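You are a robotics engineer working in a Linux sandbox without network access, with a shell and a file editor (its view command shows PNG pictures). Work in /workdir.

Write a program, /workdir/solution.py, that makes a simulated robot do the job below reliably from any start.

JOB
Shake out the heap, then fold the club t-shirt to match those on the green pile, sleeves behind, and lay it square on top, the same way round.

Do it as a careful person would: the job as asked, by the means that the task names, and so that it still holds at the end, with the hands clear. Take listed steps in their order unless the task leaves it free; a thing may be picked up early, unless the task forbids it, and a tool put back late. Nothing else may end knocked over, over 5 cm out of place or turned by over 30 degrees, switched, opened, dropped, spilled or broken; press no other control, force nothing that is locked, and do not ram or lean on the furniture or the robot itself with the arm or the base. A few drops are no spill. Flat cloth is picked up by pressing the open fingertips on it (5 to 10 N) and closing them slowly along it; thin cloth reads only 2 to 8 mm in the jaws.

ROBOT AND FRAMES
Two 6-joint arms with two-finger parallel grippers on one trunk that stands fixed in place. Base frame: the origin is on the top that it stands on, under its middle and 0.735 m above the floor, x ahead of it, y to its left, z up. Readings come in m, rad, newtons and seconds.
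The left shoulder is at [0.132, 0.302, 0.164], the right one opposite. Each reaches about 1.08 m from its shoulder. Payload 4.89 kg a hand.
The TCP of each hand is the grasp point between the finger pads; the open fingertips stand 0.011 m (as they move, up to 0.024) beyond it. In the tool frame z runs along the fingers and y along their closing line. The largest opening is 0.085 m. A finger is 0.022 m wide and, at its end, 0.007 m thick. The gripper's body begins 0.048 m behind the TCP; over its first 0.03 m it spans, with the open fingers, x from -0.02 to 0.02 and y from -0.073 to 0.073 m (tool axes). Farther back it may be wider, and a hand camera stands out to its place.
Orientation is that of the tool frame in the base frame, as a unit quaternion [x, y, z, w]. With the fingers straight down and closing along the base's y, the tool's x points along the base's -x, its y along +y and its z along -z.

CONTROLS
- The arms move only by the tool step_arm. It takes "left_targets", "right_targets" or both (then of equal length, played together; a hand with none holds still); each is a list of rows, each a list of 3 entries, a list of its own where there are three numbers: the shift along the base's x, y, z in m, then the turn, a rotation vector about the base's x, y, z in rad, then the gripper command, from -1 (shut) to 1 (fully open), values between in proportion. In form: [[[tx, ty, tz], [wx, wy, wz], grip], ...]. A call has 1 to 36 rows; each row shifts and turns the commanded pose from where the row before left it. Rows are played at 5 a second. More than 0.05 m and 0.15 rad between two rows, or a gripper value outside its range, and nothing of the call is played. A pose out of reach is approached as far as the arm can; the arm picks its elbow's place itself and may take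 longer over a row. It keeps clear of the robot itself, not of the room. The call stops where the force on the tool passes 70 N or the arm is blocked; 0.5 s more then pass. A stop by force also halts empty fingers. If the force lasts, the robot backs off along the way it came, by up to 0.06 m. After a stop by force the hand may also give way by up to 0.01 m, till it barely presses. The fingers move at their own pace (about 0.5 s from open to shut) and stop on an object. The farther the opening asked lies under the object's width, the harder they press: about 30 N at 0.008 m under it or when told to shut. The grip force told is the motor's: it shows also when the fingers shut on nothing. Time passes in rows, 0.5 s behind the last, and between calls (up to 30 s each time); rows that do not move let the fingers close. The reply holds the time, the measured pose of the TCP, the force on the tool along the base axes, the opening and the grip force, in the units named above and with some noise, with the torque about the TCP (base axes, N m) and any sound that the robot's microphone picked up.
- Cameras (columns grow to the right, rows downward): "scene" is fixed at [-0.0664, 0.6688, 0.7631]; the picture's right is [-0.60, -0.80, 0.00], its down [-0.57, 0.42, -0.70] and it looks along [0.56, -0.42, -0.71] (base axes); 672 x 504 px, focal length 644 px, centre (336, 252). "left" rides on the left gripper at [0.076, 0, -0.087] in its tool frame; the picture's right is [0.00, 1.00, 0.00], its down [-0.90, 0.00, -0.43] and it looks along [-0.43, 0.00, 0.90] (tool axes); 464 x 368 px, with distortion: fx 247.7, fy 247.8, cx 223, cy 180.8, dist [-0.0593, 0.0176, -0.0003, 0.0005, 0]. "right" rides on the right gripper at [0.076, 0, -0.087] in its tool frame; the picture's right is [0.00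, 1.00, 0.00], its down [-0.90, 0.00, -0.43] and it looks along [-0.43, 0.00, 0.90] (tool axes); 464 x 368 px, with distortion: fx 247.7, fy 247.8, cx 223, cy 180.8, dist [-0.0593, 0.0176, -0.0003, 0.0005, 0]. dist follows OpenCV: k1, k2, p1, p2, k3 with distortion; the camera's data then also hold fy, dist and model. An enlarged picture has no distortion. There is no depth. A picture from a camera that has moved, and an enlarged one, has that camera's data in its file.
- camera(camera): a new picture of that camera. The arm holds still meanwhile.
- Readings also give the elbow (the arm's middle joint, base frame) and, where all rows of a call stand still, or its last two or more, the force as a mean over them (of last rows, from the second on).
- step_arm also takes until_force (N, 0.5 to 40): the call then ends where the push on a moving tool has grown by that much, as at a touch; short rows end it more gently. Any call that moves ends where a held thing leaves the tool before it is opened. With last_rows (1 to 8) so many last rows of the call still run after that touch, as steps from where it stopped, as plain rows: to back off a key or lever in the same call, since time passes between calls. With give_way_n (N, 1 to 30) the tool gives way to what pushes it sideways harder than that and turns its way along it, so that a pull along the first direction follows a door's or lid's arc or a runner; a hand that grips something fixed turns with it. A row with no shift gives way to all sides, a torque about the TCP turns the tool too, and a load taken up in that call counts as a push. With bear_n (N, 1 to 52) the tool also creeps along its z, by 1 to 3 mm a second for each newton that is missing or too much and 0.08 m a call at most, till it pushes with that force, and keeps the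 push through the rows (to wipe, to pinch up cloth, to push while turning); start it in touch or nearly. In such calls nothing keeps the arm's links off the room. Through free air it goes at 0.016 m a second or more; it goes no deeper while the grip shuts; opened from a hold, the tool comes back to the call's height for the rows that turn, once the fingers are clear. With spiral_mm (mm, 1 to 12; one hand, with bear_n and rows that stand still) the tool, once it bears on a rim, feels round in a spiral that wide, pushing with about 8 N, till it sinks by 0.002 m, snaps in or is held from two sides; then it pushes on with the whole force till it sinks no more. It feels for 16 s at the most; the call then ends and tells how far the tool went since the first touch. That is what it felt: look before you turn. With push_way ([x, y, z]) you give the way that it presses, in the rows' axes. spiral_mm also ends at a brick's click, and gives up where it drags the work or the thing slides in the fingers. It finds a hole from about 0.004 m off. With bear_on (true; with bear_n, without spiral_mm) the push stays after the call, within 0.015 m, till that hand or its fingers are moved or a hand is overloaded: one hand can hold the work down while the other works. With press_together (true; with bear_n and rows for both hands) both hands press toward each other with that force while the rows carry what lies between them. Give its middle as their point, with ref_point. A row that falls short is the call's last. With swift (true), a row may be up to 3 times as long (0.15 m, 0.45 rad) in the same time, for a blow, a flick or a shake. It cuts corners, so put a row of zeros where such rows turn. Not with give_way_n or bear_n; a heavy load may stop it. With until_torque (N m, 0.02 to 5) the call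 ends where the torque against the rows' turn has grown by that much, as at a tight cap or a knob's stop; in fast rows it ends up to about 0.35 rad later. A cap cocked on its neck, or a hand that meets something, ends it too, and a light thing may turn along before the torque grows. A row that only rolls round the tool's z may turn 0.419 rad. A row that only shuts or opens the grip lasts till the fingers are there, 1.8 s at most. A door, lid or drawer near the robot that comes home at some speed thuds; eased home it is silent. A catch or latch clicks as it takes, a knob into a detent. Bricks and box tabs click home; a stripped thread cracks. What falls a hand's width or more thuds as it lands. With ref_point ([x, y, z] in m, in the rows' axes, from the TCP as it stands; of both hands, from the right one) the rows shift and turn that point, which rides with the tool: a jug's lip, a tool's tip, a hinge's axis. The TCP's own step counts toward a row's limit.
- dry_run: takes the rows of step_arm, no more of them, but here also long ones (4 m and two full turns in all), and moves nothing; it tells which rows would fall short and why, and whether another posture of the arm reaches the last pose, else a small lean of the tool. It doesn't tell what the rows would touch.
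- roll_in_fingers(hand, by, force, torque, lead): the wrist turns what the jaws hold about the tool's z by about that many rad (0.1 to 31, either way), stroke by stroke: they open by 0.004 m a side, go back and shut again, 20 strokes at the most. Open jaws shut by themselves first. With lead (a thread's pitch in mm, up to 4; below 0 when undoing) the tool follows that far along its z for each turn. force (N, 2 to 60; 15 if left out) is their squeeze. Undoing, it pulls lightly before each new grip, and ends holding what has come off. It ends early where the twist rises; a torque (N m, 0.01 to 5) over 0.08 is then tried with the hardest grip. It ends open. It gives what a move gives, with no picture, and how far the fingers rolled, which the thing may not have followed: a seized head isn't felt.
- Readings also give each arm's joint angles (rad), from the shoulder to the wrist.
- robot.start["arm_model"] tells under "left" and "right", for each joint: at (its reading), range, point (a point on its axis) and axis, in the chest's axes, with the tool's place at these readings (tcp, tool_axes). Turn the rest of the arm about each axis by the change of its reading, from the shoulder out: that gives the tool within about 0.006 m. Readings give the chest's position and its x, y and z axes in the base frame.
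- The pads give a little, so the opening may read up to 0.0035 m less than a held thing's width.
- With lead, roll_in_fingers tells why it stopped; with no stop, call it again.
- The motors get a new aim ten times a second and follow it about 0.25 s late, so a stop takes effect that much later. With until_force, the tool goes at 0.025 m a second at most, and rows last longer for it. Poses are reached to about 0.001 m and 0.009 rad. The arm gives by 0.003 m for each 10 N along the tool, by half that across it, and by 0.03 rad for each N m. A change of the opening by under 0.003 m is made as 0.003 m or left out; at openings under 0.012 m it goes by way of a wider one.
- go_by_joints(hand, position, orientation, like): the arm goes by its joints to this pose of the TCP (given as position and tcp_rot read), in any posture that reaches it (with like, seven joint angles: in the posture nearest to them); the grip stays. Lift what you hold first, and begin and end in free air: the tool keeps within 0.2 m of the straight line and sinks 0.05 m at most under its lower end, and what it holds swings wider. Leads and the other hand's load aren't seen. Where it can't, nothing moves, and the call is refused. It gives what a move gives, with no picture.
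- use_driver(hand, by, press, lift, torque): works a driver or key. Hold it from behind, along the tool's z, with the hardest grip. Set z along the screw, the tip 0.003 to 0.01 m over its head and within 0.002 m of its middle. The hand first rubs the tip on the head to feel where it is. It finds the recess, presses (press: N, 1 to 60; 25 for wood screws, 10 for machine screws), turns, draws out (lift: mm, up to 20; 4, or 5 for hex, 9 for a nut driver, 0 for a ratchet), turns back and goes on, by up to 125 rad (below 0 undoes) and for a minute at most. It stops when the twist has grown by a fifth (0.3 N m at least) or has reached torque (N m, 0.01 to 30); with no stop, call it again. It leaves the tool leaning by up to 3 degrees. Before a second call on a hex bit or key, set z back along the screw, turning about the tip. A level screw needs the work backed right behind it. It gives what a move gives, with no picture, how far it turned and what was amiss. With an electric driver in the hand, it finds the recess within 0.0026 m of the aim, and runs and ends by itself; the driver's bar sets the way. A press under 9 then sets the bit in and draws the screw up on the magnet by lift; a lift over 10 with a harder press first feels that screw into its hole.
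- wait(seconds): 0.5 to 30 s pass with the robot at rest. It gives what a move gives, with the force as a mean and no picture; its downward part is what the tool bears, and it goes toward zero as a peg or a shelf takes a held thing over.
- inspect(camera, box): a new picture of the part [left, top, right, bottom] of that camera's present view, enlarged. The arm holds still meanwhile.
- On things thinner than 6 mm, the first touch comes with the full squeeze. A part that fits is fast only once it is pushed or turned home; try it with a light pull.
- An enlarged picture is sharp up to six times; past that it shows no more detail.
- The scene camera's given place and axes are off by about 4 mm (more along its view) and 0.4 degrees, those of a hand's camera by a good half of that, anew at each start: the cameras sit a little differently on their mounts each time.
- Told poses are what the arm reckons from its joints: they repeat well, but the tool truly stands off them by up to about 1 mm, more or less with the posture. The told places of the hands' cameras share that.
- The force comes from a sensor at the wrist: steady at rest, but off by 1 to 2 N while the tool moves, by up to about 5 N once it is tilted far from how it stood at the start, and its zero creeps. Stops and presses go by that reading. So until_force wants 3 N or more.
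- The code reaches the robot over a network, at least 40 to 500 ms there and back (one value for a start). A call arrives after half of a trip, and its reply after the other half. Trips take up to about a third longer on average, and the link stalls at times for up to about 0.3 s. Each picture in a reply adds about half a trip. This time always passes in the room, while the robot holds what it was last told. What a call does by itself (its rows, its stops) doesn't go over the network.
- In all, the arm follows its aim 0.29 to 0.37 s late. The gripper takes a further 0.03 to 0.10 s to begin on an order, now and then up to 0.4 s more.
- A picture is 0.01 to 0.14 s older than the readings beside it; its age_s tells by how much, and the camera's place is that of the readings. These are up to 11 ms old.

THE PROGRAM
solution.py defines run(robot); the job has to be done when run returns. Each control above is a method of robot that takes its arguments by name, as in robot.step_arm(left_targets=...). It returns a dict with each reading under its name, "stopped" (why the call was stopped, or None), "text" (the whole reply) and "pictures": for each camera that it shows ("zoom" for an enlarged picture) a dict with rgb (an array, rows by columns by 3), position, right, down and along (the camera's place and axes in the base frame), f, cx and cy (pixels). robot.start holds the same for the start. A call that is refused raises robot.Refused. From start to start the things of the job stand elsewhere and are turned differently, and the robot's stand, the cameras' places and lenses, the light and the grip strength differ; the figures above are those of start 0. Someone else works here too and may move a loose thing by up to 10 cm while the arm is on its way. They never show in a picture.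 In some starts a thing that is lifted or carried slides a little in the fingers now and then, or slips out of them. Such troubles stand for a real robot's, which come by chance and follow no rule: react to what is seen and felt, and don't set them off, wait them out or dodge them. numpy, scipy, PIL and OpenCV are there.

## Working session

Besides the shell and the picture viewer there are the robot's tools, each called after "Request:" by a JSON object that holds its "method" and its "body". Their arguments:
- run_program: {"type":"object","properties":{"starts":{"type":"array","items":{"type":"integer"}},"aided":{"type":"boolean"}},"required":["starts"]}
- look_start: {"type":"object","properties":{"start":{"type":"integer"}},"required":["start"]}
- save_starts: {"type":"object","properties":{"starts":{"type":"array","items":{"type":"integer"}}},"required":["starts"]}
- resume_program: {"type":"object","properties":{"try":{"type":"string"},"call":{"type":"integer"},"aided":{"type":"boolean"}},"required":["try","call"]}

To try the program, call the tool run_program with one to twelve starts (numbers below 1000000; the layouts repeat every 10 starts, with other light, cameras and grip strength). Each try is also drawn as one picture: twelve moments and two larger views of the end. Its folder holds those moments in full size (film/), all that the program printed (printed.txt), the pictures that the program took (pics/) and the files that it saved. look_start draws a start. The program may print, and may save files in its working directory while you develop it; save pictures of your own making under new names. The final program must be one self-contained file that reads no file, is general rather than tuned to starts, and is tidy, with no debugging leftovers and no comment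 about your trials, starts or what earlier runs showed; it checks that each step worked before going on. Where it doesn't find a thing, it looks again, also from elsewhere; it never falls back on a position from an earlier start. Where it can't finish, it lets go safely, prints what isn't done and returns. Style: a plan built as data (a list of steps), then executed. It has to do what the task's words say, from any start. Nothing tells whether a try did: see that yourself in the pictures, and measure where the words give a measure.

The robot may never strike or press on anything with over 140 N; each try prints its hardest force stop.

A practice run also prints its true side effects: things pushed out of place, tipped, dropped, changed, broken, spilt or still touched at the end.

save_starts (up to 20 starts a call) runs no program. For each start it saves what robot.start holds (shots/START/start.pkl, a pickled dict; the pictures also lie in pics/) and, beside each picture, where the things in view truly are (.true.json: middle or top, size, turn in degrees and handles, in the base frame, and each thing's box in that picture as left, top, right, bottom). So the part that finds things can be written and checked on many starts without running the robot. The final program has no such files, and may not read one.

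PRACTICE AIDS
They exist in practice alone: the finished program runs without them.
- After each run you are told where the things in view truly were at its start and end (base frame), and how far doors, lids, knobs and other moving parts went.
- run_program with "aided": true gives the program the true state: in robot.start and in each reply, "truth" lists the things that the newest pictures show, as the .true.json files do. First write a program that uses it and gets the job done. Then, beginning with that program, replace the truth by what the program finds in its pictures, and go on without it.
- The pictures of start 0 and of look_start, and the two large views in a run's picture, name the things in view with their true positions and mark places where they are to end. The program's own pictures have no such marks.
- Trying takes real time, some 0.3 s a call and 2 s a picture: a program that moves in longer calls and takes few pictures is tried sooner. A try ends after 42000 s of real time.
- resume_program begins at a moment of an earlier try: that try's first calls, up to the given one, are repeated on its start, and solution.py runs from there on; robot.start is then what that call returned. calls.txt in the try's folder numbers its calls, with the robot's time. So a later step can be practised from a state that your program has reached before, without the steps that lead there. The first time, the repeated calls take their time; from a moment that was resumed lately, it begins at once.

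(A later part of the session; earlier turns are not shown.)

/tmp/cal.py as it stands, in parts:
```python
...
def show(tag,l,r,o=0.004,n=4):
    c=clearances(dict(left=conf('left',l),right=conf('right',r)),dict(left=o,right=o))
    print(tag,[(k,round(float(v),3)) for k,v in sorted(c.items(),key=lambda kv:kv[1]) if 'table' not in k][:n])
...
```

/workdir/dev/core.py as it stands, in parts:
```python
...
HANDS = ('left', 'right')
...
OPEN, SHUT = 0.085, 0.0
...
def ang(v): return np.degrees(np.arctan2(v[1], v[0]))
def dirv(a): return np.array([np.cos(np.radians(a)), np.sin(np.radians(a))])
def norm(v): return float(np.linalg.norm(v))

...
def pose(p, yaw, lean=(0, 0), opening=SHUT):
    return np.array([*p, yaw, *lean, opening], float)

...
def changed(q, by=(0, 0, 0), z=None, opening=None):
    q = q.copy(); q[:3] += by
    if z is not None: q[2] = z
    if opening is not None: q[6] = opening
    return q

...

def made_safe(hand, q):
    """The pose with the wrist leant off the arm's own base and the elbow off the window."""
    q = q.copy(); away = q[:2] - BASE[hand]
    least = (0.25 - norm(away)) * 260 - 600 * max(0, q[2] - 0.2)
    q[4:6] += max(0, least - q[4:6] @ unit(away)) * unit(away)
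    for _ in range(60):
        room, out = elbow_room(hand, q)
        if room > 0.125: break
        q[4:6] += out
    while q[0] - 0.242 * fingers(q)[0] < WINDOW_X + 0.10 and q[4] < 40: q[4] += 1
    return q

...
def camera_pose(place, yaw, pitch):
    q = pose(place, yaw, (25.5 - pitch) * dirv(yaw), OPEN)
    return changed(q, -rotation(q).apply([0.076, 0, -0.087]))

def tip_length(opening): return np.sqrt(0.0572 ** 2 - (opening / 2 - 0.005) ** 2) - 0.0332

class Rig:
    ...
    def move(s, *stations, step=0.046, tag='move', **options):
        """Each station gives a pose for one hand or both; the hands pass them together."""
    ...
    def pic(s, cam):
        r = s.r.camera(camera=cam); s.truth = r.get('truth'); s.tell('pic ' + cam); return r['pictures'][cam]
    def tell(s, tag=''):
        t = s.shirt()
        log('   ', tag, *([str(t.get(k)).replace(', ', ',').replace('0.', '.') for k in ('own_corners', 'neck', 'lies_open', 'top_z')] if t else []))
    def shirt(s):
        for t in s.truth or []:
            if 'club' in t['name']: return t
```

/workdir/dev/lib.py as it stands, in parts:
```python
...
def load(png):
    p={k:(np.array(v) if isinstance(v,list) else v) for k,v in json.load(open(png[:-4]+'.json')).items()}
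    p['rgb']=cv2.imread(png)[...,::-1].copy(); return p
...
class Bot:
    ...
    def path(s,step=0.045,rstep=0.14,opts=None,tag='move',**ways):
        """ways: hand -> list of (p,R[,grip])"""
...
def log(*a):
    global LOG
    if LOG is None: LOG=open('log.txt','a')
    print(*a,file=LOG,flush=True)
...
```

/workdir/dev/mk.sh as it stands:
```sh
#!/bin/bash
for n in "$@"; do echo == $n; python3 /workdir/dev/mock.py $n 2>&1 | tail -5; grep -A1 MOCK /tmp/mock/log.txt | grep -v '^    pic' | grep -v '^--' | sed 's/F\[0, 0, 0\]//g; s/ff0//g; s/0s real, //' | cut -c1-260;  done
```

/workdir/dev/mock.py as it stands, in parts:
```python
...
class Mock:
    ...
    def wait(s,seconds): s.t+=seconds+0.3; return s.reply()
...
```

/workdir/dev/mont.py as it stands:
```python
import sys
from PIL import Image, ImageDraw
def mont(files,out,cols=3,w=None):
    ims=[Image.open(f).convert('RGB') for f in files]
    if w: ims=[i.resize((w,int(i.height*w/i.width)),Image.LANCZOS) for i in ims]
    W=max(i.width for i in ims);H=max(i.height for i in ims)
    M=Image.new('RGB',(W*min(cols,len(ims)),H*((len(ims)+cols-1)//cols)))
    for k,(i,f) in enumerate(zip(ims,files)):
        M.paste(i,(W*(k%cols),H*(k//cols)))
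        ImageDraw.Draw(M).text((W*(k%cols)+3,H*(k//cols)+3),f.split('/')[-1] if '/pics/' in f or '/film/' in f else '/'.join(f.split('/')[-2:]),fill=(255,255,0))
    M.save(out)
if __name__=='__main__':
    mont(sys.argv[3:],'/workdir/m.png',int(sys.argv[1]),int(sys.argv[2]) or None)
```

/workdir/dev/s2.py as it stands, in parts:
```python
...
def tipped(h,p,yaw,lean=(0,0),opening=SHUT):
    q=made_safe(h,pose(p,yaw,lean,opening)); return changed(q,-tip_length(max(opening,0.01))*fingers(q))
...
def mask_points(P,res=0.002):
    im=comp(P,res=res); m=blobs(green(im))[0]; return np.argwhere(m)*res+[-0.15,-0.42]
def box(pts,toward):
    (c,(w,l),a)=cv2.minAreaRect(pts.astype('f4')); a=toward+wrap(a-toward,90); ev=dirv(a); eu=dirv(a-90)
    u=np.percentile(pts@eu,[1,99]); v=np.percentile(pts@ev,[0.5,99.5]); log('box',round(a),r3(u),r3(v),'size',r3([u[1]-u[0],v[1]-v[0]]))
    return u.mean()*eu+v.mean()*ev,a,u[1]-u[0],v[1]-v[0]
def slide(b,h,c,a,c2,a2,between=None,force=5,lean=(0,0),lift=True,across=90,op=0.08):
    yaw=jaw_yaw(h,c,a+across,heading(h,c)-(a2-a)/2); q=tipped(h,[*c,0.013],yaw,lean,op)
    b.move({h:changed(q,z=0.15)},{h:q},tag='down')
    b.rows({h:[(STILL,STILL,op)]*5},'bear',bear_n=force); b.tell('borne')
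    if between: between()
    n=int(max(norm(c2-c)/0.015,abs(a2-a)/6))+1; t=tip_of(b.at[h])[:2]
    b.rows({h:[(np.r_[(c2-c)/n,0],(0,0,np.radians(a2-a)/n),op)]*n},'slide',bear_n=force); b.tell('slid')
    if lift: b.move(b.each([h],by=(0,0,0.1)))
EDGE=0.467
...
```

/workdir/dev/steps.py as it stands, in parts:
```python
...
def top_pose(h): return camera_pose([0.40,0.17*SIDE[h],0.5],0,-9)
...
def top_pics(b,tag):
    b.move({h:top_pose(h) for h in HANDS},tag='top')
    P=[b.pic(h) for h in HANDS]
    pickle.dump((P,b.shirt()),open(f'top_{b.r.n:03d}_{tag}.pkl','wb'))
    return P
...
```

```bash
cd /workdir
cat > dev/s3.py <<'E'
from s2 import *
def fold_take(b,y,op=0.08,low=0.028,deep=0.003):
    q=pose([EDGE+deep+tip_length(op),y,op/2-low],-90,(90,0),op)
    b.move(dict(left=pose([0.5,y+0.15,0.3],-50,(55,0),op)),dict(left=changed(q,(0.07,0,0.09))),dict(left=changed(q,(0.07,0,0))),tag='edge'); b.pic('left')
    b.move(dict(left=q),step=0.025); b.pic('left'); b.pic('scene')
    g=changed(q,(0.024-tip_length(op),0,0),z=0.006,opening=SHUT)
    b.move(*[dict(left=q+(g-q)*t) for t in (0.25,0.5,0.75,1,1)],tag='grip'); b.tell('gripped')
def eye(b,at,target):
    d=np.array(target)-at; b.move(dict(right=camera_pose(at,ang(d),np.degrees(np.arctan2(norm(d[:2]),-d[2])))))
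def look(b,target,cam='right'):
    return b.pic(cam)
def hang_up(b,y,R=0.195):
    f=EDGE-R; way=[]
    for th,ln in ((15,62),(30,42),(45,25),(60,12),(75,4)):
        way.append(tipped('left',[f+0.012+R*np.cos(np.radians(th)),y,R*np.sin(np.radians(th))+0.006],-90,(ln,0)))
    way.append(tipped('left',[0.31,y,R+0.08],-90))
    b.move(*[dict(left=q) for q in way[:3]],tag='raise',step=0.03); b.pic('right')
    b.move(*[dict(left=q) for q in way[3:]],tag='raise',step=0.03); b.pic('right')
def drape(b,pc,fw,R=0.195,deep=0.042):
    yaw=90+ang(fw); T=0.041; z=T+R+0.04
    way=[tipped('left',[0.37,0.3,z],-45),tipped('left',[0.34,0.55,z],20),tipped('left',[*(pc+0.15*fw),z],yaw),tipped('left',[*(pc-0.165*fw),z],yaw)]
    b.move(*[dict(left=q) for q in way],tag='carry'); eye(b,np.array([0.45,0.27,0.30]),[*pc,0.1]); b.pic('right')
    way=[tipped('left',[*(pc+s*fw),T+h],yaw,ln*fw) for s,h,ln in ((-0.16,R-0.02,0),(-0.10,R-0.035,12),(-0.03,0.11,30),(0.03,0.055,55),(0.122-deep,0.012,80))]
    b.move(*[dict(left=q) for q in way[:3]],tag='drape',step=0.03); b.pic('right')
    b.move(*[dict(left=q) for q in way[3:]],tag='drape',step=0.03); b.pic('right')
    q=b.at['left']; o=changed(q,(0,0,0.013),opening=0.03)
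    b.move(dict(left=o),dict(left=o),dict(left=o),dict(left=changed(o,np.r_[0.06*fw,0.003])),dict(left=changed(o,np.r_[0.08*fw,0.11])),tag='letgo',step=0.02); b.pic('right')
def survey(b):
    b.move(dict(right=top_pose('right')))
    b.move(dict(left=pose([0.28,0.68,0.16],0,(55,0),OPEN))); b.pic('left')
    b.move(dict(left=pose([0.14,0.72,0.30],10,(25,0),OPEN))); p=b.pic('left'); pickle.dump((p,b.truth),open(f'end_{b.r.n:03d}.pkl','wb')); log(b.shirt())
E
cat > solution.py <<'E'
import sys; sys.path.insert(0,'/workdir/dev')
from s3 import *
def run(robot):
    b=Rig(robot); MOCK=os.environ.get('START')
    if MOCK: b.move({h:top_pose(h) for h in HANDS})
    c,a=np.array([0.20,-0.118]),83.0
    slide(b,'right',c,a,np.array([0.33,0.04]),-6); P=top_pics(b,'turned')
    c,a,w,l=(np.array([0.33,0.04]),0,0.21,0.24) if MOCK else box(mask_points(P),0)
    slide(b,'right',c,a,np.array([EDGE+0.047-l/2,c[1]]),-0.3*a); P=top_pics(b,'over')
    pts=np.array([[0.47,-0.06],[0.47,0.14]]) if MOCK else mask_points(P); y=np.percentile(pts[pts[:,0]>0.44][:,1],[1,99]).mean(); log('y',y,pts[:,0].max())
    pc,fw=np.array([0.057,0.632]),dirv(2)
    eye(b,np.array([0.25,-0.33,0.22]),[0.38,y,0.08])
    fold_take(b,y); hang_up(b,y); drape(b,pc,fw); survey(b)
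    print('real',round(time.time()-b.t0),'calls',b.r.n)
E
bash dev/mk.sh 0; cat /tmp/mock/log.txt | grep -v pic | cut -c1-160
```

```text
== 0
real 2 calls 40
   MOCK left err 0.005 jump 0.40
[c17 1s 35.2] edge  l:[.55,.041,.01][-90,91,0] F[0,0,0] o.08
   MOCK left err 0.000 jump 0.42
[c19 1s 37.0] move  l:[.482,.04,.012][-90,90,0] F[0,0,0] o.08
   MOCK near {'L.elbow-R.box': 0.01, 'L.upper-R.box': 0.015, 'L.elbow-R.hand': 0.023}
[c30 1s 59.0] drape  l:[.038,.637,.172][92,28,14] F[0,0,0] o.004
   MOCK near {'left.cam-fore': 0.021}
[c37 2s 73.8] move  l:[.28,.68,.16][0,55,0] F[0,0,0] o.085
   MOCK near {'left.cam-fore': 0.02}
[c39 2s 76.0] move  l:[.14,.72,.3][10,25,0] F[0,0,0] o.085
[c1 0s 2.4] move  l:[.413,.17,.385][0,35,0] F[0,0,0] o.085 r:[.413,-.17,.385][0,35,0] F[0,0,0] o.085
[c2 0s 6.2] down  r:[.2,-.118,.025][83,0,0] F[0,0,0] o.08
[c3 0s 8.0] bear  r:[.2,-.118,.025][83,0,0] F[0,0,0] o.08
    borne [[.3,.0,.7],[.38,.05,.37],[.25,.0,.3],[.3,.0,.23]] [.3,.0,.7] 0 None
[c4 0s 11.8] slide  r:[.33,.04,.025][-6,0,0] F[0,0,0] o.08
    slid [[.3,.0,.7],[.38,.05,.37],[.25,.0,.3],[.3,.0,.23]] [.3,.0,.7] 0 None
[c5 0s 13.2] move  r:[.33,.04,.125][-6,0,0] F[0,0,0] o.08
[c6 0s 15.6] top  l:[.413,.17,.385][0,35,0] F[0,0,0] o.085 r:[.413,-.17,.385][0,34,0] F[0,0,0] o.085
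[c9 0s 19.4] down  r:[.33,.04,.025][0,0,0] F[0,0,0] o.08
[c10 0s 21.2] bear  r:[.33,.04,.025][0,0,0] F[0,0,0] o.08
    borne [[.3,.0,.7],[.38,.05,.37],[.25,.0,.3],[.3,.0,.23]] [.3,.0,.7] 0 None
[c11 0s 23.0] slide  r:[.394,.04,.025][0,0,0] F[0,0,0] o.08
    slid [[.3,.0,.7],[.38,.05,.37],[.25,.0,.3],[.3,.0,.23]] [.3,.0,.7] 0 None
[c12 1s 24.4] move  r:[.394,.04,.125][0,0,0] F[0,0,0] o.08
[c13 1s 26.8] top  l:[.413,.17,.385][0,35,0] F[0,0,0] o.085 r:[.413,-.17,.385][0,34,0] F[0,0,0] o.085
y 0.04000000000000001 0.47
[c16 1s 31.2] move  r:[.288,-.221,.212][71,4,-32] F[0,0,0] o.085
   MOCK left err 0.005 jump 0.40
[c17 1s 35.2] edge  l:[.55,.041,.01][-90,91,0] F[0,0,0] o.08
   MOCK left err 0.000 jump 0.42
[c19 1s 37.0] move  l:[.482,.04,.012][-90,90,0] F[0,0,0] o.08
[c22 1s 39.6] grip  l:[.494,.04,.006][-90,90,0] F[0,0,0] o.004
    gripped [[.494,.04,.006],[.574,.09,-.324],[.444,.04,-.394],[.494,.04,-.464]] [.494,.04,.006] 0 None
[c23 1s 42.4] raise  l:[.432,.04,.166][-90,25,0] F[0,0,0] o.004
[c25 1s 45.0] raise  l:[.31,.04,.299][-90,0,0] F[0,0,0] o.004
[c27 1s 52.4] carry  l:[-.108,.626,.3][92,0,0] F[0,0,0] o.004
[c28 1s 55.8] move  r:[.365,.348,.29][137,32,-30] F[0,0,0] o.085
   MOCK near {'L.elbow-R.box': 0.01, 'L.upper-R.box': 0.015, 'L.elbow-R.hand': 0.023}
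[c30 1s 59.0] drape  l:[.038,.637,.172][92,28,14] F[0,0,0] o.004
[c32 2s 61.8] drape  l:[.161,.636,.057][92,80,3] F[0,0,0] o.004
[c34 2s 65.6] letgo  l:[.241,.638,.18][92,80,3] F[0,0,0] o.03
[c36 2s 70.6] move  r:[.413,-.17,.385][0,34,0] F[0,0,0] o.085
   MOCK near {'left.cam-fore': 0.021}
[c37 2s 73.8] move  l:[.28,.68,.16][0,55,0] F[0,0,0] o.085
   MOCK near {'left.cam-fore': 0.02}
[c39 2s 76.0] move  l:[.14,.72,.3][10,25,0] F[0,0,0] o.085
{'name': 'green club t-shirt', 'own_corners': [[0.3, 0.0, 0.7], [0.38, 0.05, 0.37], [0.25, 0.0, 0.3], [0.3, 0.0, 0.23]], 'neck': [0.3, 0.0, 0.7], 'lies_open': 0
```

```bash
cd /workdir; sed -i 's/np.array(\[0.45,0.27,0.30\])/np.array([0.50,0.25,0.20])/; s/(0.07,0,0.09)/(0.05,0,0.09)/; s/(0.07,0,0)/(0.05,0,0)/; s/pose(\[0.28,0.68,0.16\],0,(55,0),OPEN)/pose([0.28,0.68,0.16],15,(50,0),OPEN)/' dev/s3.py; sed -i 's/0.33,0.04/0.33,0.12/g; s/\[0.25,-0.33,0.22\]/[0.25,-0.27,0.20]/; s/\[\[0.47,-0.06\],\[0.47,0.14\]\]/[[0.47,0.02],[0.47,0.22]]/' solution.py; bash dev/mk.sh 0
```

```text
== 0
real 2 calls 40
   MOCK near {'L.knuckle-R.w2': 0.022, 'L.knuckle-R.hand': 0.022}
[c6 0s 16.6] top  l:[.413,.17,.385][0,35,0] F[0,0,0] o.085 r:[.413,-.17,.385][0,34,0] F[0,0,0] o.085
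   MOCK near {'L.knuckle-R.w2': 0.023, 'L.knuckle-R.hand': 0.023}
[c9 0s 20.6] down  r:[.33,.12,.025][0,0,0] F[0,0,0] o.08
   MOCK near {'L.knuckle-R.w2': 0.016, 'L.knuckle-R.hand': 0.003}
[c12 1s 25.6] move  r:[.394,.12,.125][0,0,0] F[0,0,0] o.08
   MOCK near {'L.hand-R.hand': 0.025, 'L.knuckle-R.w2': -0.01, 'L.knuckle-R.hand': -0.02}
[c13 1s 28.2] top  l:[.413,.17,.385][0,35,0] F[0,0,0] o.085 r:[.413,-.17,.385][0,34,0] F[0,0,0] o.085
```

```bash
cd /workdir; python3 - <<'E'
s=open('solution.py').read()
s=s.replace("    slide(b,'right',c,a,np.array([0.33,0.12]),-6); P","    b.move(dict(left=changed(top_pose('left'),(0,0.2,0)))); slide(b,'right',c,a,np.array([0.33,0.12]),-6); b.move(dict(right=top_pose('right'))); P")
s=s.replace("slide(b,'right',c,a,np.array([EDGE","slide(b,'left',c,a,np.array([EDGE")
open('solution.py','w').write(s)
E
bash dev/mk.sh 0
```

```text
== 0
real 2 calls 42
```

Request:
{"method": "resume_program", "body": {"try": "014_start0", "call": 74, "aided": true}}

```text
start 0: the program ran to its end; ended at 314 s after 41 calls; force stops 0; side effects: none; picture: runs/015_start0/film.png
truly, at the start (base frame, m): green club t-shirt middle [0.289, 0.454, 0.03], its own corners (two of the hem, then the upper outer ends) [[0.24, 0.516, 0.002], [0.264, 0.437, 0.005], [0.229, 0.392, 0.001], [0.298, 0.558, 0.001]], the middle of its top edge [0.354, 0.375, 0.009], 17% lying open
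truly, at the end (base frame, m): green club t-shirt middle [0.05, 0.634, 0.06], its own corners (two of the hem, then the upper outer ends) [[-0.057, 0.6, 0.046], [-0.043, 0.692, 0.043], [0.003, 0.599, 0.059], [0.027, 0.663, 0.075]], the middle of its top edge [-0.064, 0.631, 0.082], 25% lying open; folded green t-shirt middle [0.06, 0.632, 0.031], turned 92.0 degrees
real 565 calls 41
```

```bash
cd /workdir; cut -c1-210 runs/015_start0/log.txt; ls runs/015_start0/pics | grep png | tr '\n' ' '; python3 dev/mont.py 4 400 $(ls runs/015_start0/pics/*.png | tail -12)
```

```text
[c1 2s 233.9] move  l:[.412,.37,.385][0,34,0] F[1.0,-.1,.7] o.084
[c2 19s 238.5] down  r:[.2,-.118,.026][83,0,0] F[.4,.2,.7] o.0792
[c3 47s 240.3] bear  r:[.2,-.118,.023][83,0,0] F[.3,.3,3.7] o.0792
    borne [[.137,-.221,.007],[.215,-.213,.004],[.167,-.151,.017],[.236,-.147,.003]] [.189,-.236,.002] .29 .037
[c4 129s 245.1] slide  r:[.329,.119,.022][-6,0,0] F[-1.1,-1.4,5.4] o.0797
    slid [[.223,.176,.007],[.234,.1,.004],[.295,.151,.016],[.3,.082,.003]] [.21,.125,.002] .29 .036
[c5 148s 246.6] move  r:[.33,.12,.12][-6,0,0] F[.1,.5,-.6] o.0788
[c6 151s 249.3] move  r:[.412,-.17,.385][0,34,0] F[.3,-.8,-.1] o.0848
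[c7 153s 251.3] top  l:[.414,.17,.386][0,34,0] F[.8,.4,-.3] o.084 r:[.414,-.169,.385][0,35,0] F[.6,-1.5,.1] o.0848
    pic left [[.223,.176,.007],[.234,.1,.004],[.293,.15,.017],[.301,.082,.005]] [.21,.125,.002] .29 .036
    pic right [[.223,.176,.007],[.234,.1,.004],[.293,.15,.017],[.301,.082,.005]] [.21,.125,.002] .29 .036
box -6 [-0.247, -0.038] [0.196, 0.433] size [0.209, 0.237]
[c10 164s 254.8] down  l:[.328,.107,.025][-6,0,0] F[.1,-.4,1.2] o.0808
[c11 189s 256.6] bear  l:[.328,.108,.022][-6,0,0] F[-.5,-.3,2.4] o.0812
    borne [[.223,.176,.007],[.234,.1,.004],[.294,.151,.016],[.301,.082,.004]] [.21,.125,.002] .29 .036
[c12 217s 259.1] slide  l:[.396,.107,.021][2,0,0] F[-1.8,-.5,4.1] o.0808
    slid [[.281,.161,.007],[.303,.087,.005],[.355,.145,.016],[.371,.078,.004]] [.275,.108,.002] .28 .036
[c13 230s 260.6] move  l:[.396,.107,.12][2,0,0] F[-.5,-.3,-.4] o.0804
[c14 232s 262.6] top  l:[.413,.17,.385][0,34,0] F[1.2,.3,.5] o.0848 r:[.414,-.17,.386][0,34,0] F[.9,-1.2,.4] o.0848
    pic left [[.281,.161,.007],[.302,.087,.004],[.354,.144,.017],[.371,.078,.005]] [.275,.108,.002] .28 .035
    pic right [[.281,.161,.007],[.302,.087,.004],[.354,.144,.017],[.371,.078,.005]] [.275,.108,.002] .28 .035
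y 0.10900000000000001 0.506
[c17 235s 267.0] move  r:[.287,-.161,.198][71,-2,-31] F[-2.1,2.8,.0] o.0848
[c18 238s 271.1] edge  l:[.533,.109,.011][-90,90,0] F[2.0,1.7,.6] o.0816
    pic left [[.281,.161,.007],[.302,.087,.004],[.354,.144,.017],[.371,.078,.005]] [.275,.108,.002] .28 .035
[c20 240s 272.9] move  l:[.482,.109,.013][-90,90,0] F[2.3,2.3,-.7] o.0816
    pic left [[.281,.161,.007],[.302,.087,.004],[.354,.144,.017],[.371,.078,.005]] [.275,.108,.002] .28 .035
    pic scene [[.281,.161,.007],[.302,.087,.004],[.354,.144,.017],[.371,.078,.005]] [.275,.108,.002] .28 .035
[c23 255s 275.6] grip  l:[.494,.109,.006][-90,90,0] F[1.6,2.4,-.2] o.0041
    gripped [[.281,.161,.007],[.304,.087,.005],[.355,.144,.018],[.372,.078,.005]] [.276,.108,.002] .28 .035
[c24 289s 278.5] raise  l:[.432,.109,.166][-90,25,0] F[.2,.1,-.2] o.0041
    pic right [[.326,.162,.006],[.342,.085,.004],[.38,.143,.034],[.395,.078,.044]] [.317,.107,.002] .18 .184
[c26 318s 281.1] raise  l:[.31,.11,.3][-90,0,0] F[.3,.0,-.5] o.0041
    pic right [[.297,.164,.066],[.287,.044,.061],[.283,.141,.145],[.32,.08,.168]] [.343,.115,.075] .1 .32
[c28 401s 288.7] carry  l:[-.108,.625,.3][92,0,0] F[.4,-.4,-.5] o.0036
[c29 448s 292.7] move  r:[.414,.324,.213][139,41,-35] F[-1.8,1.3,-.8] o.0848
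    pic right [[-.081,.595,.056],[-.07,.683,.057],[-.084,.597,.14],[-.122,.652,.167]] [-.156,.617,.078] .1 .32
[c31 487s 295.8] drape  l:[.038,.637,.172][92,28,14] F[.9,.5,-.9] o.0036
    pic right [[-.071,.599,.015],[-.067,.682,.029],[-.059,.6,.062],[-.061,.651,.084]] [-.135,.614,.033] .19 .193
[c33 525s 298.6] drape  l:[.16,.636,.057][92,80,3] F[-.1,1.3,1.6] o.0036
    pic right [[-.059,.6,.045],[-.044,.69,.044],[.003,.6,.059],[.031,.664,.073]] [-.061,.634,.088] .25 .095
[c35 555s 302.5] letgo  l:[.24,.638,.18][92,80,3] F[1.7,2.1,-.5] o.0295
    pic right [[-.057,.6,.046],[-.043,.692,.043],[.003,.599,.059],[.027,.663,.075]] [-.064,.631,.082] .25 .093
[c37 560s 307.9] move  r:[.414,-.17,.385][0,34,0] F[1.6,-.6,.2] o.0848
[c38 562s 310.9] move  l:[.28,.68,.16][15,50,0] F[.9,.9,.4] o.0848
    pic left [[-.057,.6,.046],[-.043,.692,.043],[.003,.599,.059],[.027,.663,.075]] [-.064,.631,.082] .25 .093
[c40 564s 313.2] move  l:[.14,.721,.3][10,25,0] F[.9,.4,.6] o.0848
    pic left [[-.057,.6,.046],[-.043,.692,.043],[.003,.599,.059],[.027,.663,.075]] [-.064,.631,.082] .25 .093
{'name': 'green club t-shirt', 'centre': [0.05, 0.634, 0.06], 'corners': [[0.116, 0.546, 0.057], [0.14, 0.732, 0.062], [-0.075, 0.682, 0.074], [-0.045, 0.528, 0.041]], 'top_z': 0.093, 'own_corners': [[-0.057, 0
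100_right.png 110_left.png 111_right.png 118_left.png 119_right.png 122_left.png 124_left.png 125_scene.png 128_right.png 130_right.png 134_right.png 136_right.png 138_right.png 140_right.png 144_left.png 146_left.png 
```

View /workdir/m.png

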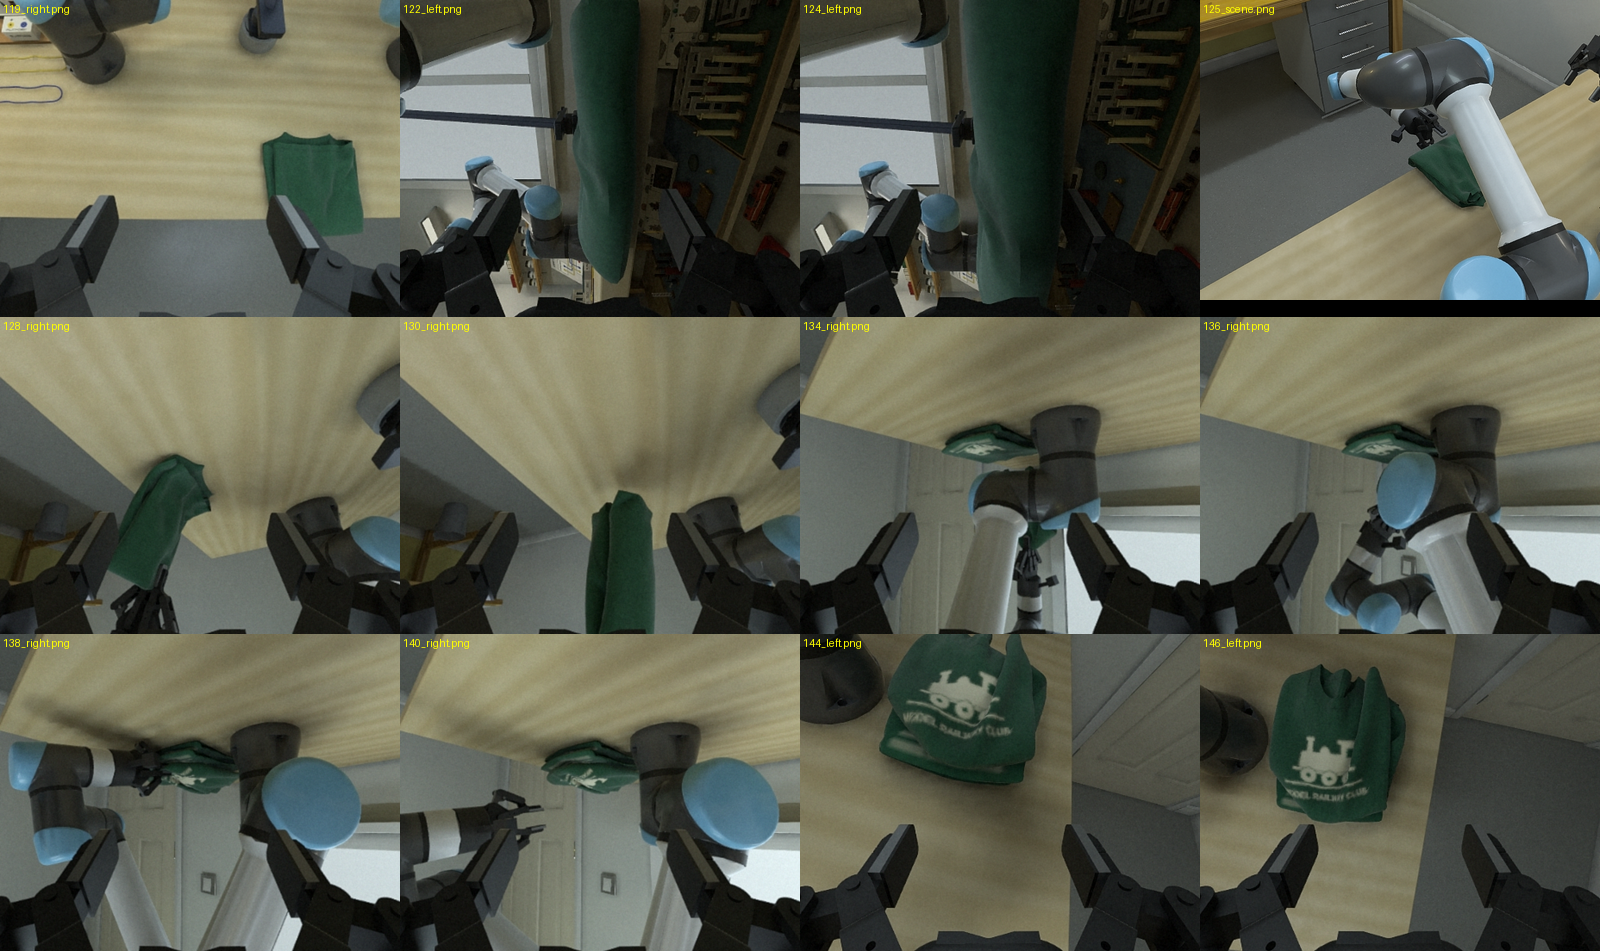

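```bash
cd /workdir; python3 - <<'E'
import cv2,numpy as np
def g(f,box,k,flip=False):
    im=cv2.imread('runs/015_start0/pics/'+f)[box[1]:box[3],box[0]:box[2]]
    if flip: im=im[::-1,::-1]
    im=cv2.resize(im,(460,460),interpolation=cv2.INTER_CUBIC); return np.clip(255*(im/255.*k)**0.75,0,255).astype('u1')
a=[g('146_left.png',(50,15,270,235),1.5),g('144_left.png',(80,0,300,220),1.5),g('128_right.png',(100,130,300,330),1.5,True)]
b=[g('130_right.png',(170,168,370,368),1.5,True),g('138_right.png',(120,80,300,260),1.5,True),g('140_right.png',(140,80,300,240),1.5,True)]
cv2.imwrite('m.png',np.vstack([np.hstack(a),np.hstack(b)]))
E
tail -1 runs/015_start0/log.txt
```

```text
{'name': 'green club t-shirt', 'centre': [0.05, 0.634, 0.06], 'corners': [[0.116, 0.546, 0.057], [0.14, 0.732, 0.062], [-0.075, 0.682, 0.074], [-0.045, 0.528, 0.041]], 'top_z': 0.093, 'own_corners': [[-0.057, 0.6, 0.046], [-0.043, 0.692, 0.043], [0.003, 0.599, 0.059], [0.027, 0.663, 0.075]], 'lies_open': 0.25, 'neck': [-0.064, 0.631, 0.082]}
```

View /workdir/m.png

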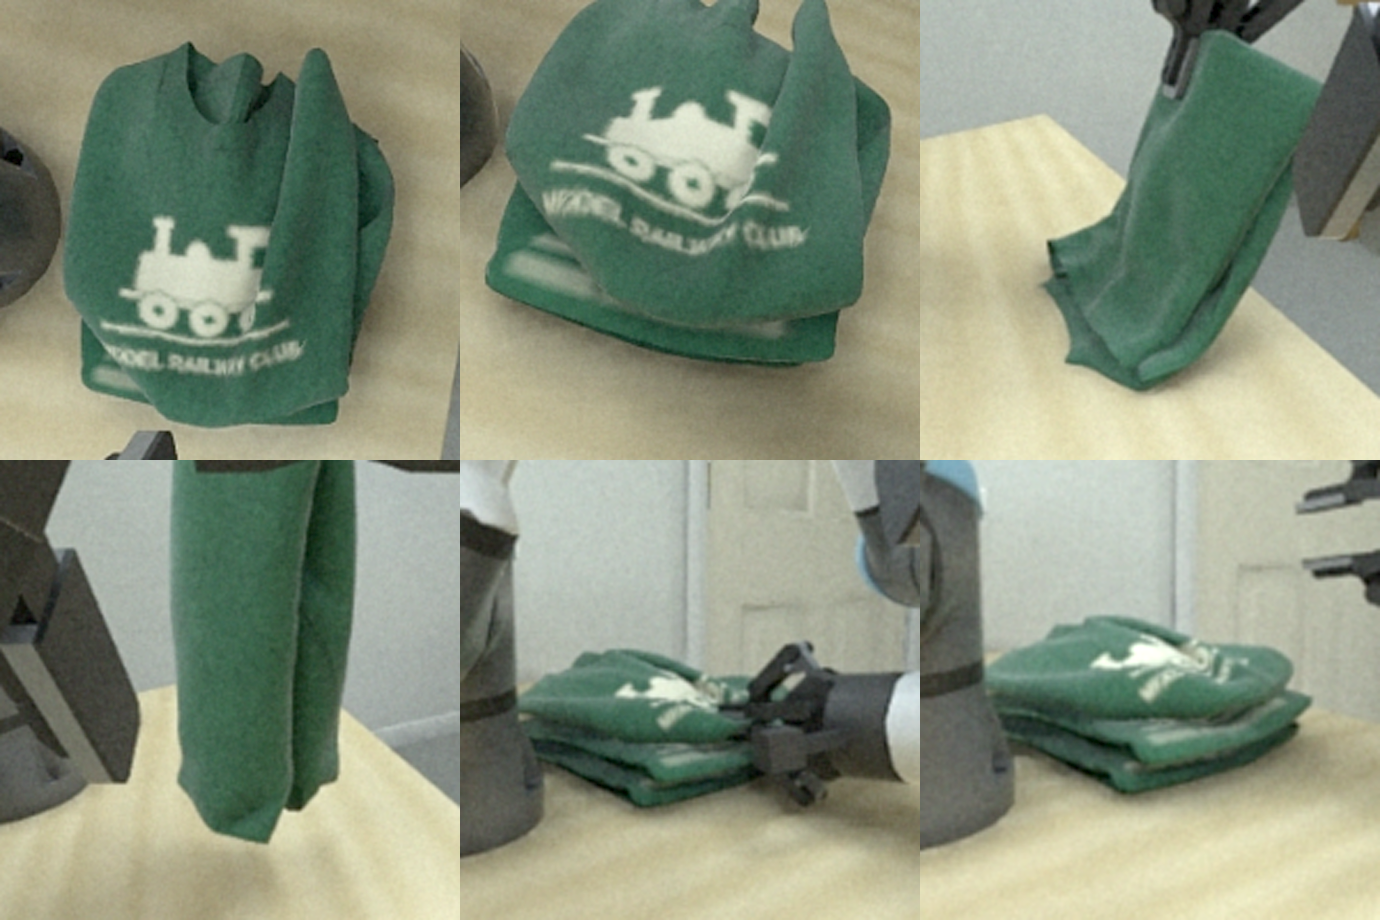

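View /workdir/runs/015_start0/film.png

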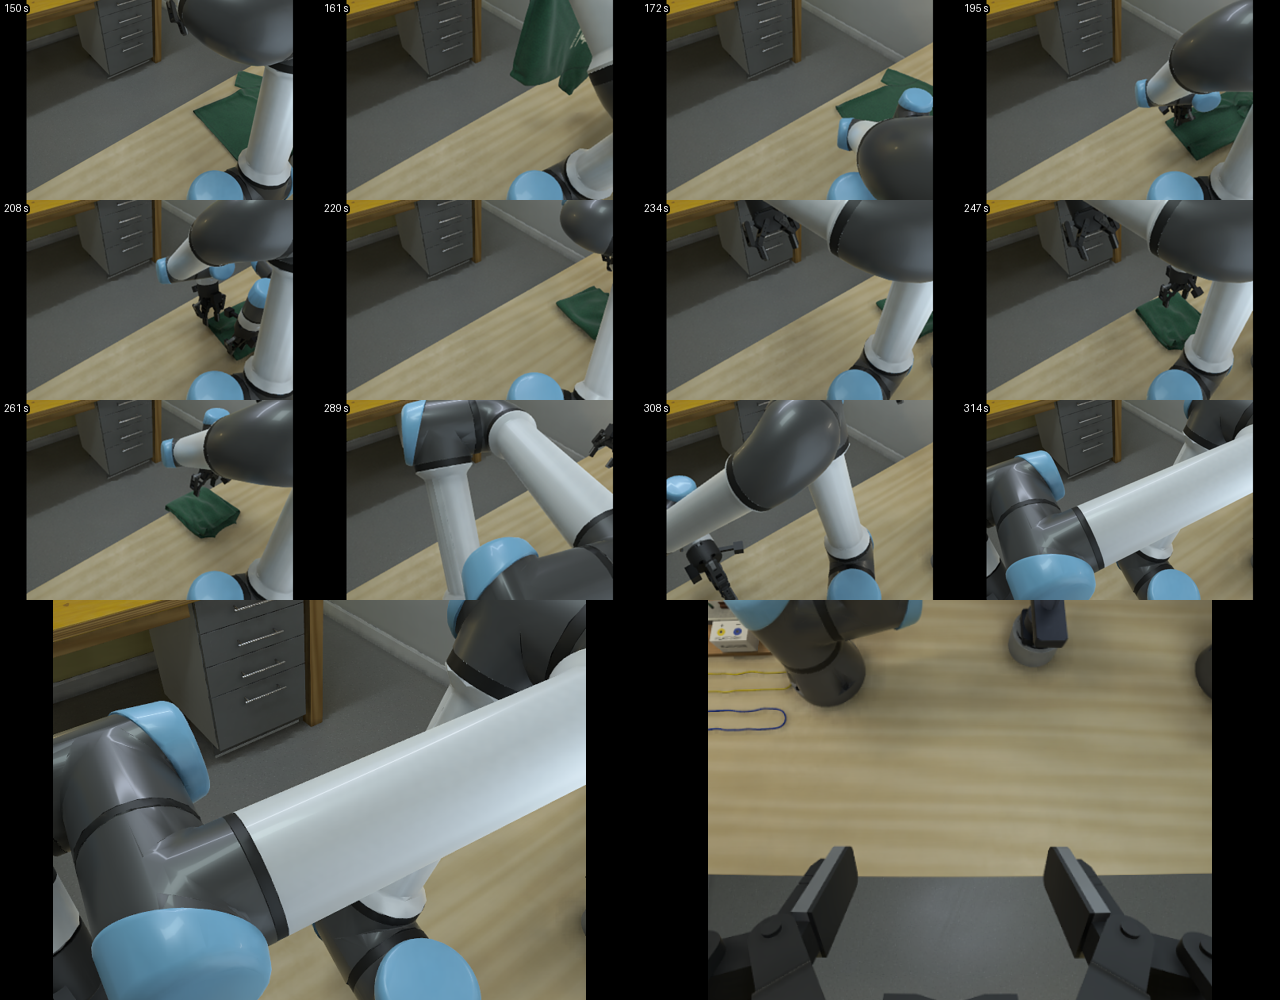

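```bash
cd /workdir
python3 - <<'E'
s=open('dev/core.py').read()
s=s.replace("def made_safe(hand, q):\n","FREE=[0]\ndef made_safe(hand, q):\n").replace("least = (0.25 - norm(away)) * 260 - 600 * max(0, q[2] - 0.2)","least = (0.25 - norm(away)) * 260 - 600 * max(0, q[2] - 0.2) - FREE[0]")
open('dev/core.py','w').write(s)
E
cat >> dev/s3.py <<'E'
def hang_up(b,y,R):
    f=EDGE-R; way=[]
    for th,ln in ((15,70),(30,50),(45,32),(60,18),(75,6)):
        way.append(tipped('left',[f+0.004+R*np.cos(np.radians(th)),y,R*np.sin(np.radians(th))+0.006],-90,(ln,0)))
    way.append(tipped('left',[0.33,y,R+0.06],-90)); way.append(tipped('left',[0.33,y+0.05,R+0.06],-10))
    b.move(*[dict(left=q) for q in way],tag='raise',step=0.03); eye(b,np.array([0.33,-0.25,0.15]),[0.33,y,0.11]); b.pic('right')
def drape(b,pc,fw,R,deep,back=0.0,lean=65):
    yaw=90+ang(fw); T=0.041; z=T+R+0.04; FREE[0]=40; s0=-0.125
    way=[tipped('left',[0.37,0.3,z],10),tipped('left',[0.34,0.55,z],50),tipped('left',[*(pc+0.15*fw),z],yaw),tipped('left',[*(pc+(s0+0.02)*fw),z],yaw)]
    b.move(*[dict(left=q) for q in way],tag='carry',step=0.035); b.r.wait(seconds=1); b.tell('over')
    e=0.122-deep
    way=[tipped('left',[*(pc+s*fw),T+h],yaw,ln*fw) for s,h,ln in ((s0+0.02,R+0.01,0),(s0+0.04,R-0.012,10),(s0+0.085,R-0.05,25),(s0+0.13,R-0.095,42),(e-0.015,0.04,58),(e+back,0.012,lean),(e,0.012,lean))]
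    b.move(*[dict(left=q) for q in way[:2]],tag='drape',step=0.02); b.pic('left')
    b.move(*[dict(left=q) for q in way[2:]],tag='drape',step=0.025); b.pic('left')
    q=b.at['left']; o=changed(q,(0,0,0.011),opening=0.026)
    b.move(dict(left=o),dict(left=o),dict(left=o),dict(left=changed(o,np.r_[(deep+0.02)*fw,0.0])),dict(left=changed(o,np.r_[0.1*fw,0.11])),tag='letgo',step=0.02); FREE[0]=0
def survey(b):
    b.move(dict(left=pose([0.28,0.68,0.16],15,(50,0),OPEN))); b.pic('left')
    b.move(dict(left=pose([0.14,0.72,0.30],10,(25,0),OPEN))); p=b.pic('left'); pickle.dump((p,b.truth),open(f'end_{b.r.n:03d}.pkl','wb')); log(b.shirt())
E
cat > solution.py <<'E'
import sys; sys.path.insert(0,'/workdir/dev')
from s3 import *
def run(robot):
    b=Rig(robot); MOCK=os.environ.get('START')
    if MOCK: b.move({h:top_pose(h) for h in HANDS})
    c=np.array([0.37,0.109]); y=0.109
    slide(b,'left',c,0,c+[0.038,0],0); b.move(dict(left=top_pose('left'))); b.pic('left')
    pc,fw=np.array([0.057,0.632]),dirv(2)
    fold_take(b,y,op=0.084,low=0.042,deep=0.004,out=0.075); hang_up(b,y,0.172); b.move(dict(right=top_pose('right'))); drape(b,pc,fw,0.178,0.066); survey(b)
    print('real',round(time.time()-b.t0),'calls',b.r.n)
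E
python3 - <<'E'
s=open('dev/s3.py').read()
s=s.replace("def fold_take(b,y,op=0.08,low=0.028,deep=0.003):","def fold_take(b,y,op=0.08,low=0.028,deep=0.003,out=0.05):").replace("(0.05,0,0.09)","(out,0,0.11)").replace("(0.05,0,0)","(out,0,0)").replace("b.pic('left'); b.pic('scene')","b.pic('left')")
open('dev/s3.py','w').write(s)
E
bash dev/mk.sh 0; grep -v pic /tmp/mock/log.txt | cut -c1-140
```

```text
== 0
real 2 calls 27
[c1 0s 2.4] move  l:[.413,.17,.385][0,35,0] F[0,0,0] o.085 r:[.413,-.17,.385][0,35,0] F[0,0,0] o.085
[c2 0s 5.0] down  l:[.37,.109,.025][0,0,0] F[0,0,0] o.08
[c3 0s 6.8] bear  l:[.37,.109,.025][0,0,0] F[0,0,0] o.08
    borne [[.3,.0,.7],[.38,.05,.37],[.25,.0,.3],[.3,.0,.23]] [.3,.0,.7] 0 None
[c4 0s 8.2] slide  l:[.408,.109,.025][0,0,0] F[0,0,0] o.08
    slid [[.3,.0,.7],[.38,.05,.37],[.25,.0,.3],[.3,.0,.23]] [.3,.0,.7] 0 None
[c5 0s 9.6] move  l:[.408,.109,.125][0,0,0] F[0,0,0] o.08
[c6 0s 11.6] move  l:[.413,.17,.385][0,34,0] F[0,0,0] o.085
[c8 0s 16.2] edge  l:[.556,.109,.0][-90,90,0] F[0,0,0] o.084
[c10 1s 18.0] move  l:[.481,.109,.0][-90,90,0] F[0,0,0] o.084
[c12 1s 20.2] grip  l:[.495,.109,.006][-90,90,0] F[0,0,0] o.004
    gripped [[.495,.109,.006],[.575,.159,-.324],[.445,.109,-.394],[.495,.109,-.464]] [.495,.109,.006] 0 None
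[c13 1s 26.2] raise  l:[.33,.159,.256][-10,0,0] F[0,0,0] o.004
[c14 1s 30.2] move  r:[.33,-.136,.169][90,4,-54] F[0,0,0] o.085
[c16 1s 34.6] move  r:[.413,-.17,.385][0,34,0] F[0,0,0] o.085
[c17 1s 40.8] carry  l:[-.048,.628,.283][92,0,0] F[0,0,0] o.004
    over [[-.048,.628,.283],[.032,.678,-.047],[-.098,.628,-.117],[-.048,.628,-.187]] [-.048,.628,.283] 0 None
[c19 1s 43.7] drape  l:[-.024,.629,.231][92,10,0] F[0,0,0] o.004
[c21 2s 47.3] drape  l:[.135,.635,.063][92,65,2] F[0,0,0] o.004
[c23 2s 51.3] letgo  l:[.235,.638,.184][92,65,2] F[0,0,0] o.026
[c24 2s 54.1] move  l:[.28,.68,.16][15,50,0] F[0,0,0] o.085
[c26 2s 56.3] move  l:[.14,.72,.3][10,25,0] F[0,0,0] o.085
{'name': 'green club t-shirt', 'own_corners': [[0.3, 0.0, 0.7], [0.38, 0.05, 0.37], [0.25, 0.0, 0.3], [0.3, 0.0, 0.23]], 'neck': [0.3, 0.0, 
```

Request:
{"method": "resume_program", "body": {"try": "015_start0", "call": 90, "aided": true}}

```text
start 0: the program ran to its end; ended at 320 s after 26 calls; force stops 0; side effects: none; picture: runs/016_start0/film.png
truly, at the start (base frame, m): green club t-shirt middle [0.289, 0.454, 0.03], its own corners (two of the hem, then the upper outer ends) [[0.24, 0.516, 0.002], [0.264, 0.437, 0.005], [0.229, 0.392, 0.001], [0.298, 0.558, 0.001]], the middle of its top edge [0.354, 0.375, 0.009], 17% lying open
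truly, at the end (base frame, m): green club t-shirt middle [0.068, 0.637, 0.064], its own corners (two of the hem, then the upper outer ends) [[-0.029, 0.611, 0.046], [-0.012, 0.637, 0.071], [0.03, 0.614, 0.071], [0.054, 0.667, 0.076]], the middle of its top edge [-0.025, 0.628, 0.059], 17% lying open; folded green t-shirt middle [0.058, 0.632, 0.031], turned 92.0 degrees
real 895 calls 26
```

```bash
cd /workdir; cat > dev/show.py <<'E'
import sys,cv2,numpy as np,glob
# show.py RUN N [COLS]: last N pictures, brightened, upright
run,n=sys.argv[1],int(sys.argv[2]); cols=int(sys.argv[3]) if len(sys.argv)>3 else 4
import json
ims=[]
for f in sorted(glob.glob(f'/workdir/runs/{run}/pics/*.png'))[-n:]:
    im=cv2.imread(f); j=json.load(open(f[:-4]+'.json')); im=cv2.resize(im,(464,368))
    if j['down'][2]>0.7: im=im[::-1,::-1]
    im=np.clip(255*(im/np.percentile(im,97))**0.7*0.9,0,255).astype('u1').copy(); cv2.putText(im,f.split('/')[-1][:-4],(3,14),0,0.5,(0,255,255)); ims.append(im)
while len(ims)%cols: ims.append(ims[0]*0)
cv2.imwrite('/workdir/m.png',np.vstack([np.hstack(ims[i:i+cols]) for i in range(0,len(ims),cols)]))
E
r=$(ls runs | tail -1); grep -v '^    pic' runs/$r/log.txt | cut -c1-330; python3 dev/show.py $r 6 3
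```

```text
[c1 19s 266.6] down  l:[.369,.109,.025][0,0,0] F[.3,-.5,1.5] o.0788
[c2 53s 268.4] bear  l:[.37,.109,.023][0,0,0] F[-.1,.1,3.5] o.0792
    borne [[.281,.161,.007],[.303,.087,.004],[.354,.144,.012],[.371,.078,.003]] [.275,.108,.002] .28 .036
[c3 75s 269.9] slide  l:[.407,.109,.022][0,0,0] F[-1.4,.0,4.4] o.0792
    slid [[.318,.16,.007],[.339,.087,.005],[.391,.143,.011],[.408,.078,.003]] [.311,.108,.002] .24 .037
[c4 91s 271.4] move  l:[.408,.109,.121][0,0,0] F[.3,-.4,.2] o.0788
[c5 100s 273.4] move  l:[.412,.17,.386][0,34,0] F[1.5,-.5,.2] o.0848
[c7 105s 278.1] edge  l:[.557,.109,-.0][-90,90,0] F[1.5,2.6,-.8] o.0848
[c9 119s 280.2] move  l:[.481,.109,.0][-90,90,0] F[2.4,2.0,-.4] o.0848
[c11 169s 282.5] grip  l:[.496,.109,.006][-90,90,0] F[2.1,2.4,-.6] o.0099
    gripped [[.321,.159,.007],[.344,.087,.005],[.394,.143,.016],[.412,.077,.005]] [.314,.107,.002] .23 .036
[c12 339s 288.6] raise  l:[.33,.159,.256][-10,0,0] F[.2,-.9,-1.0] o.0092
[c13 445s 292.8] move  r:[.33,-.136,.168][90,4,-54] F[-2.3,4.4,-.1] o.0848
[c15 544s 297.2] move  r:[.414,-.17,.385][0,34,0] F[.7,-1.2,-.3] o.0848
[c16 702s 303.5] carry  l:[-.049,.628,.284][92,0,0] F[-.4,.4,-.8] o.0092
    over [[-.035,.609,.097],[-.047,.632,.127],[-.05,.607,.173],[-.049,.657,.194]] [-.098,.636,.106] .11 .29
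[c18 785s 306.9] drape  l:[-.023,.63,.23][92,10,0] F[-.1,-.6,-.2] o.0092
[c20 856s 310.6] drape  l:[.135,.634,.064][92,65,2] F[.7,1.3,4.8] o.0092
[c22 890s 314.7] letgo  l:[.235,.638,.184][92,65,2] F[1.3,.8,-.4] o.0265
[c23 892s 317.6] move  l:[.28,.68,.16][15,50,0] F[.5,.7,1.0] o.0853
[c25 894s 319.8] move  l:[.139,.72,.3][10,25,0] F[.2,-.5,.5] o.0853
{'name': 'green club t-shirt', 'centre': [0.068, 0.637, 0.064], 'corners': [[0.126, 0.724, 0.06], [-0.035, 0.696, 0.046], [-0.019, 0.576, 0.058], [0.139, 0.542, 0.069]], 'top_z': 0.111, 'own_corners': [[-0.029, 0.611, 0.046], [-0.012, 0.637, 0.071], [0.03, 0.614, 0.071], [0.054, 0.667, 0.076]], 'lies_open': 0.17, 'neck': [-0.025
```

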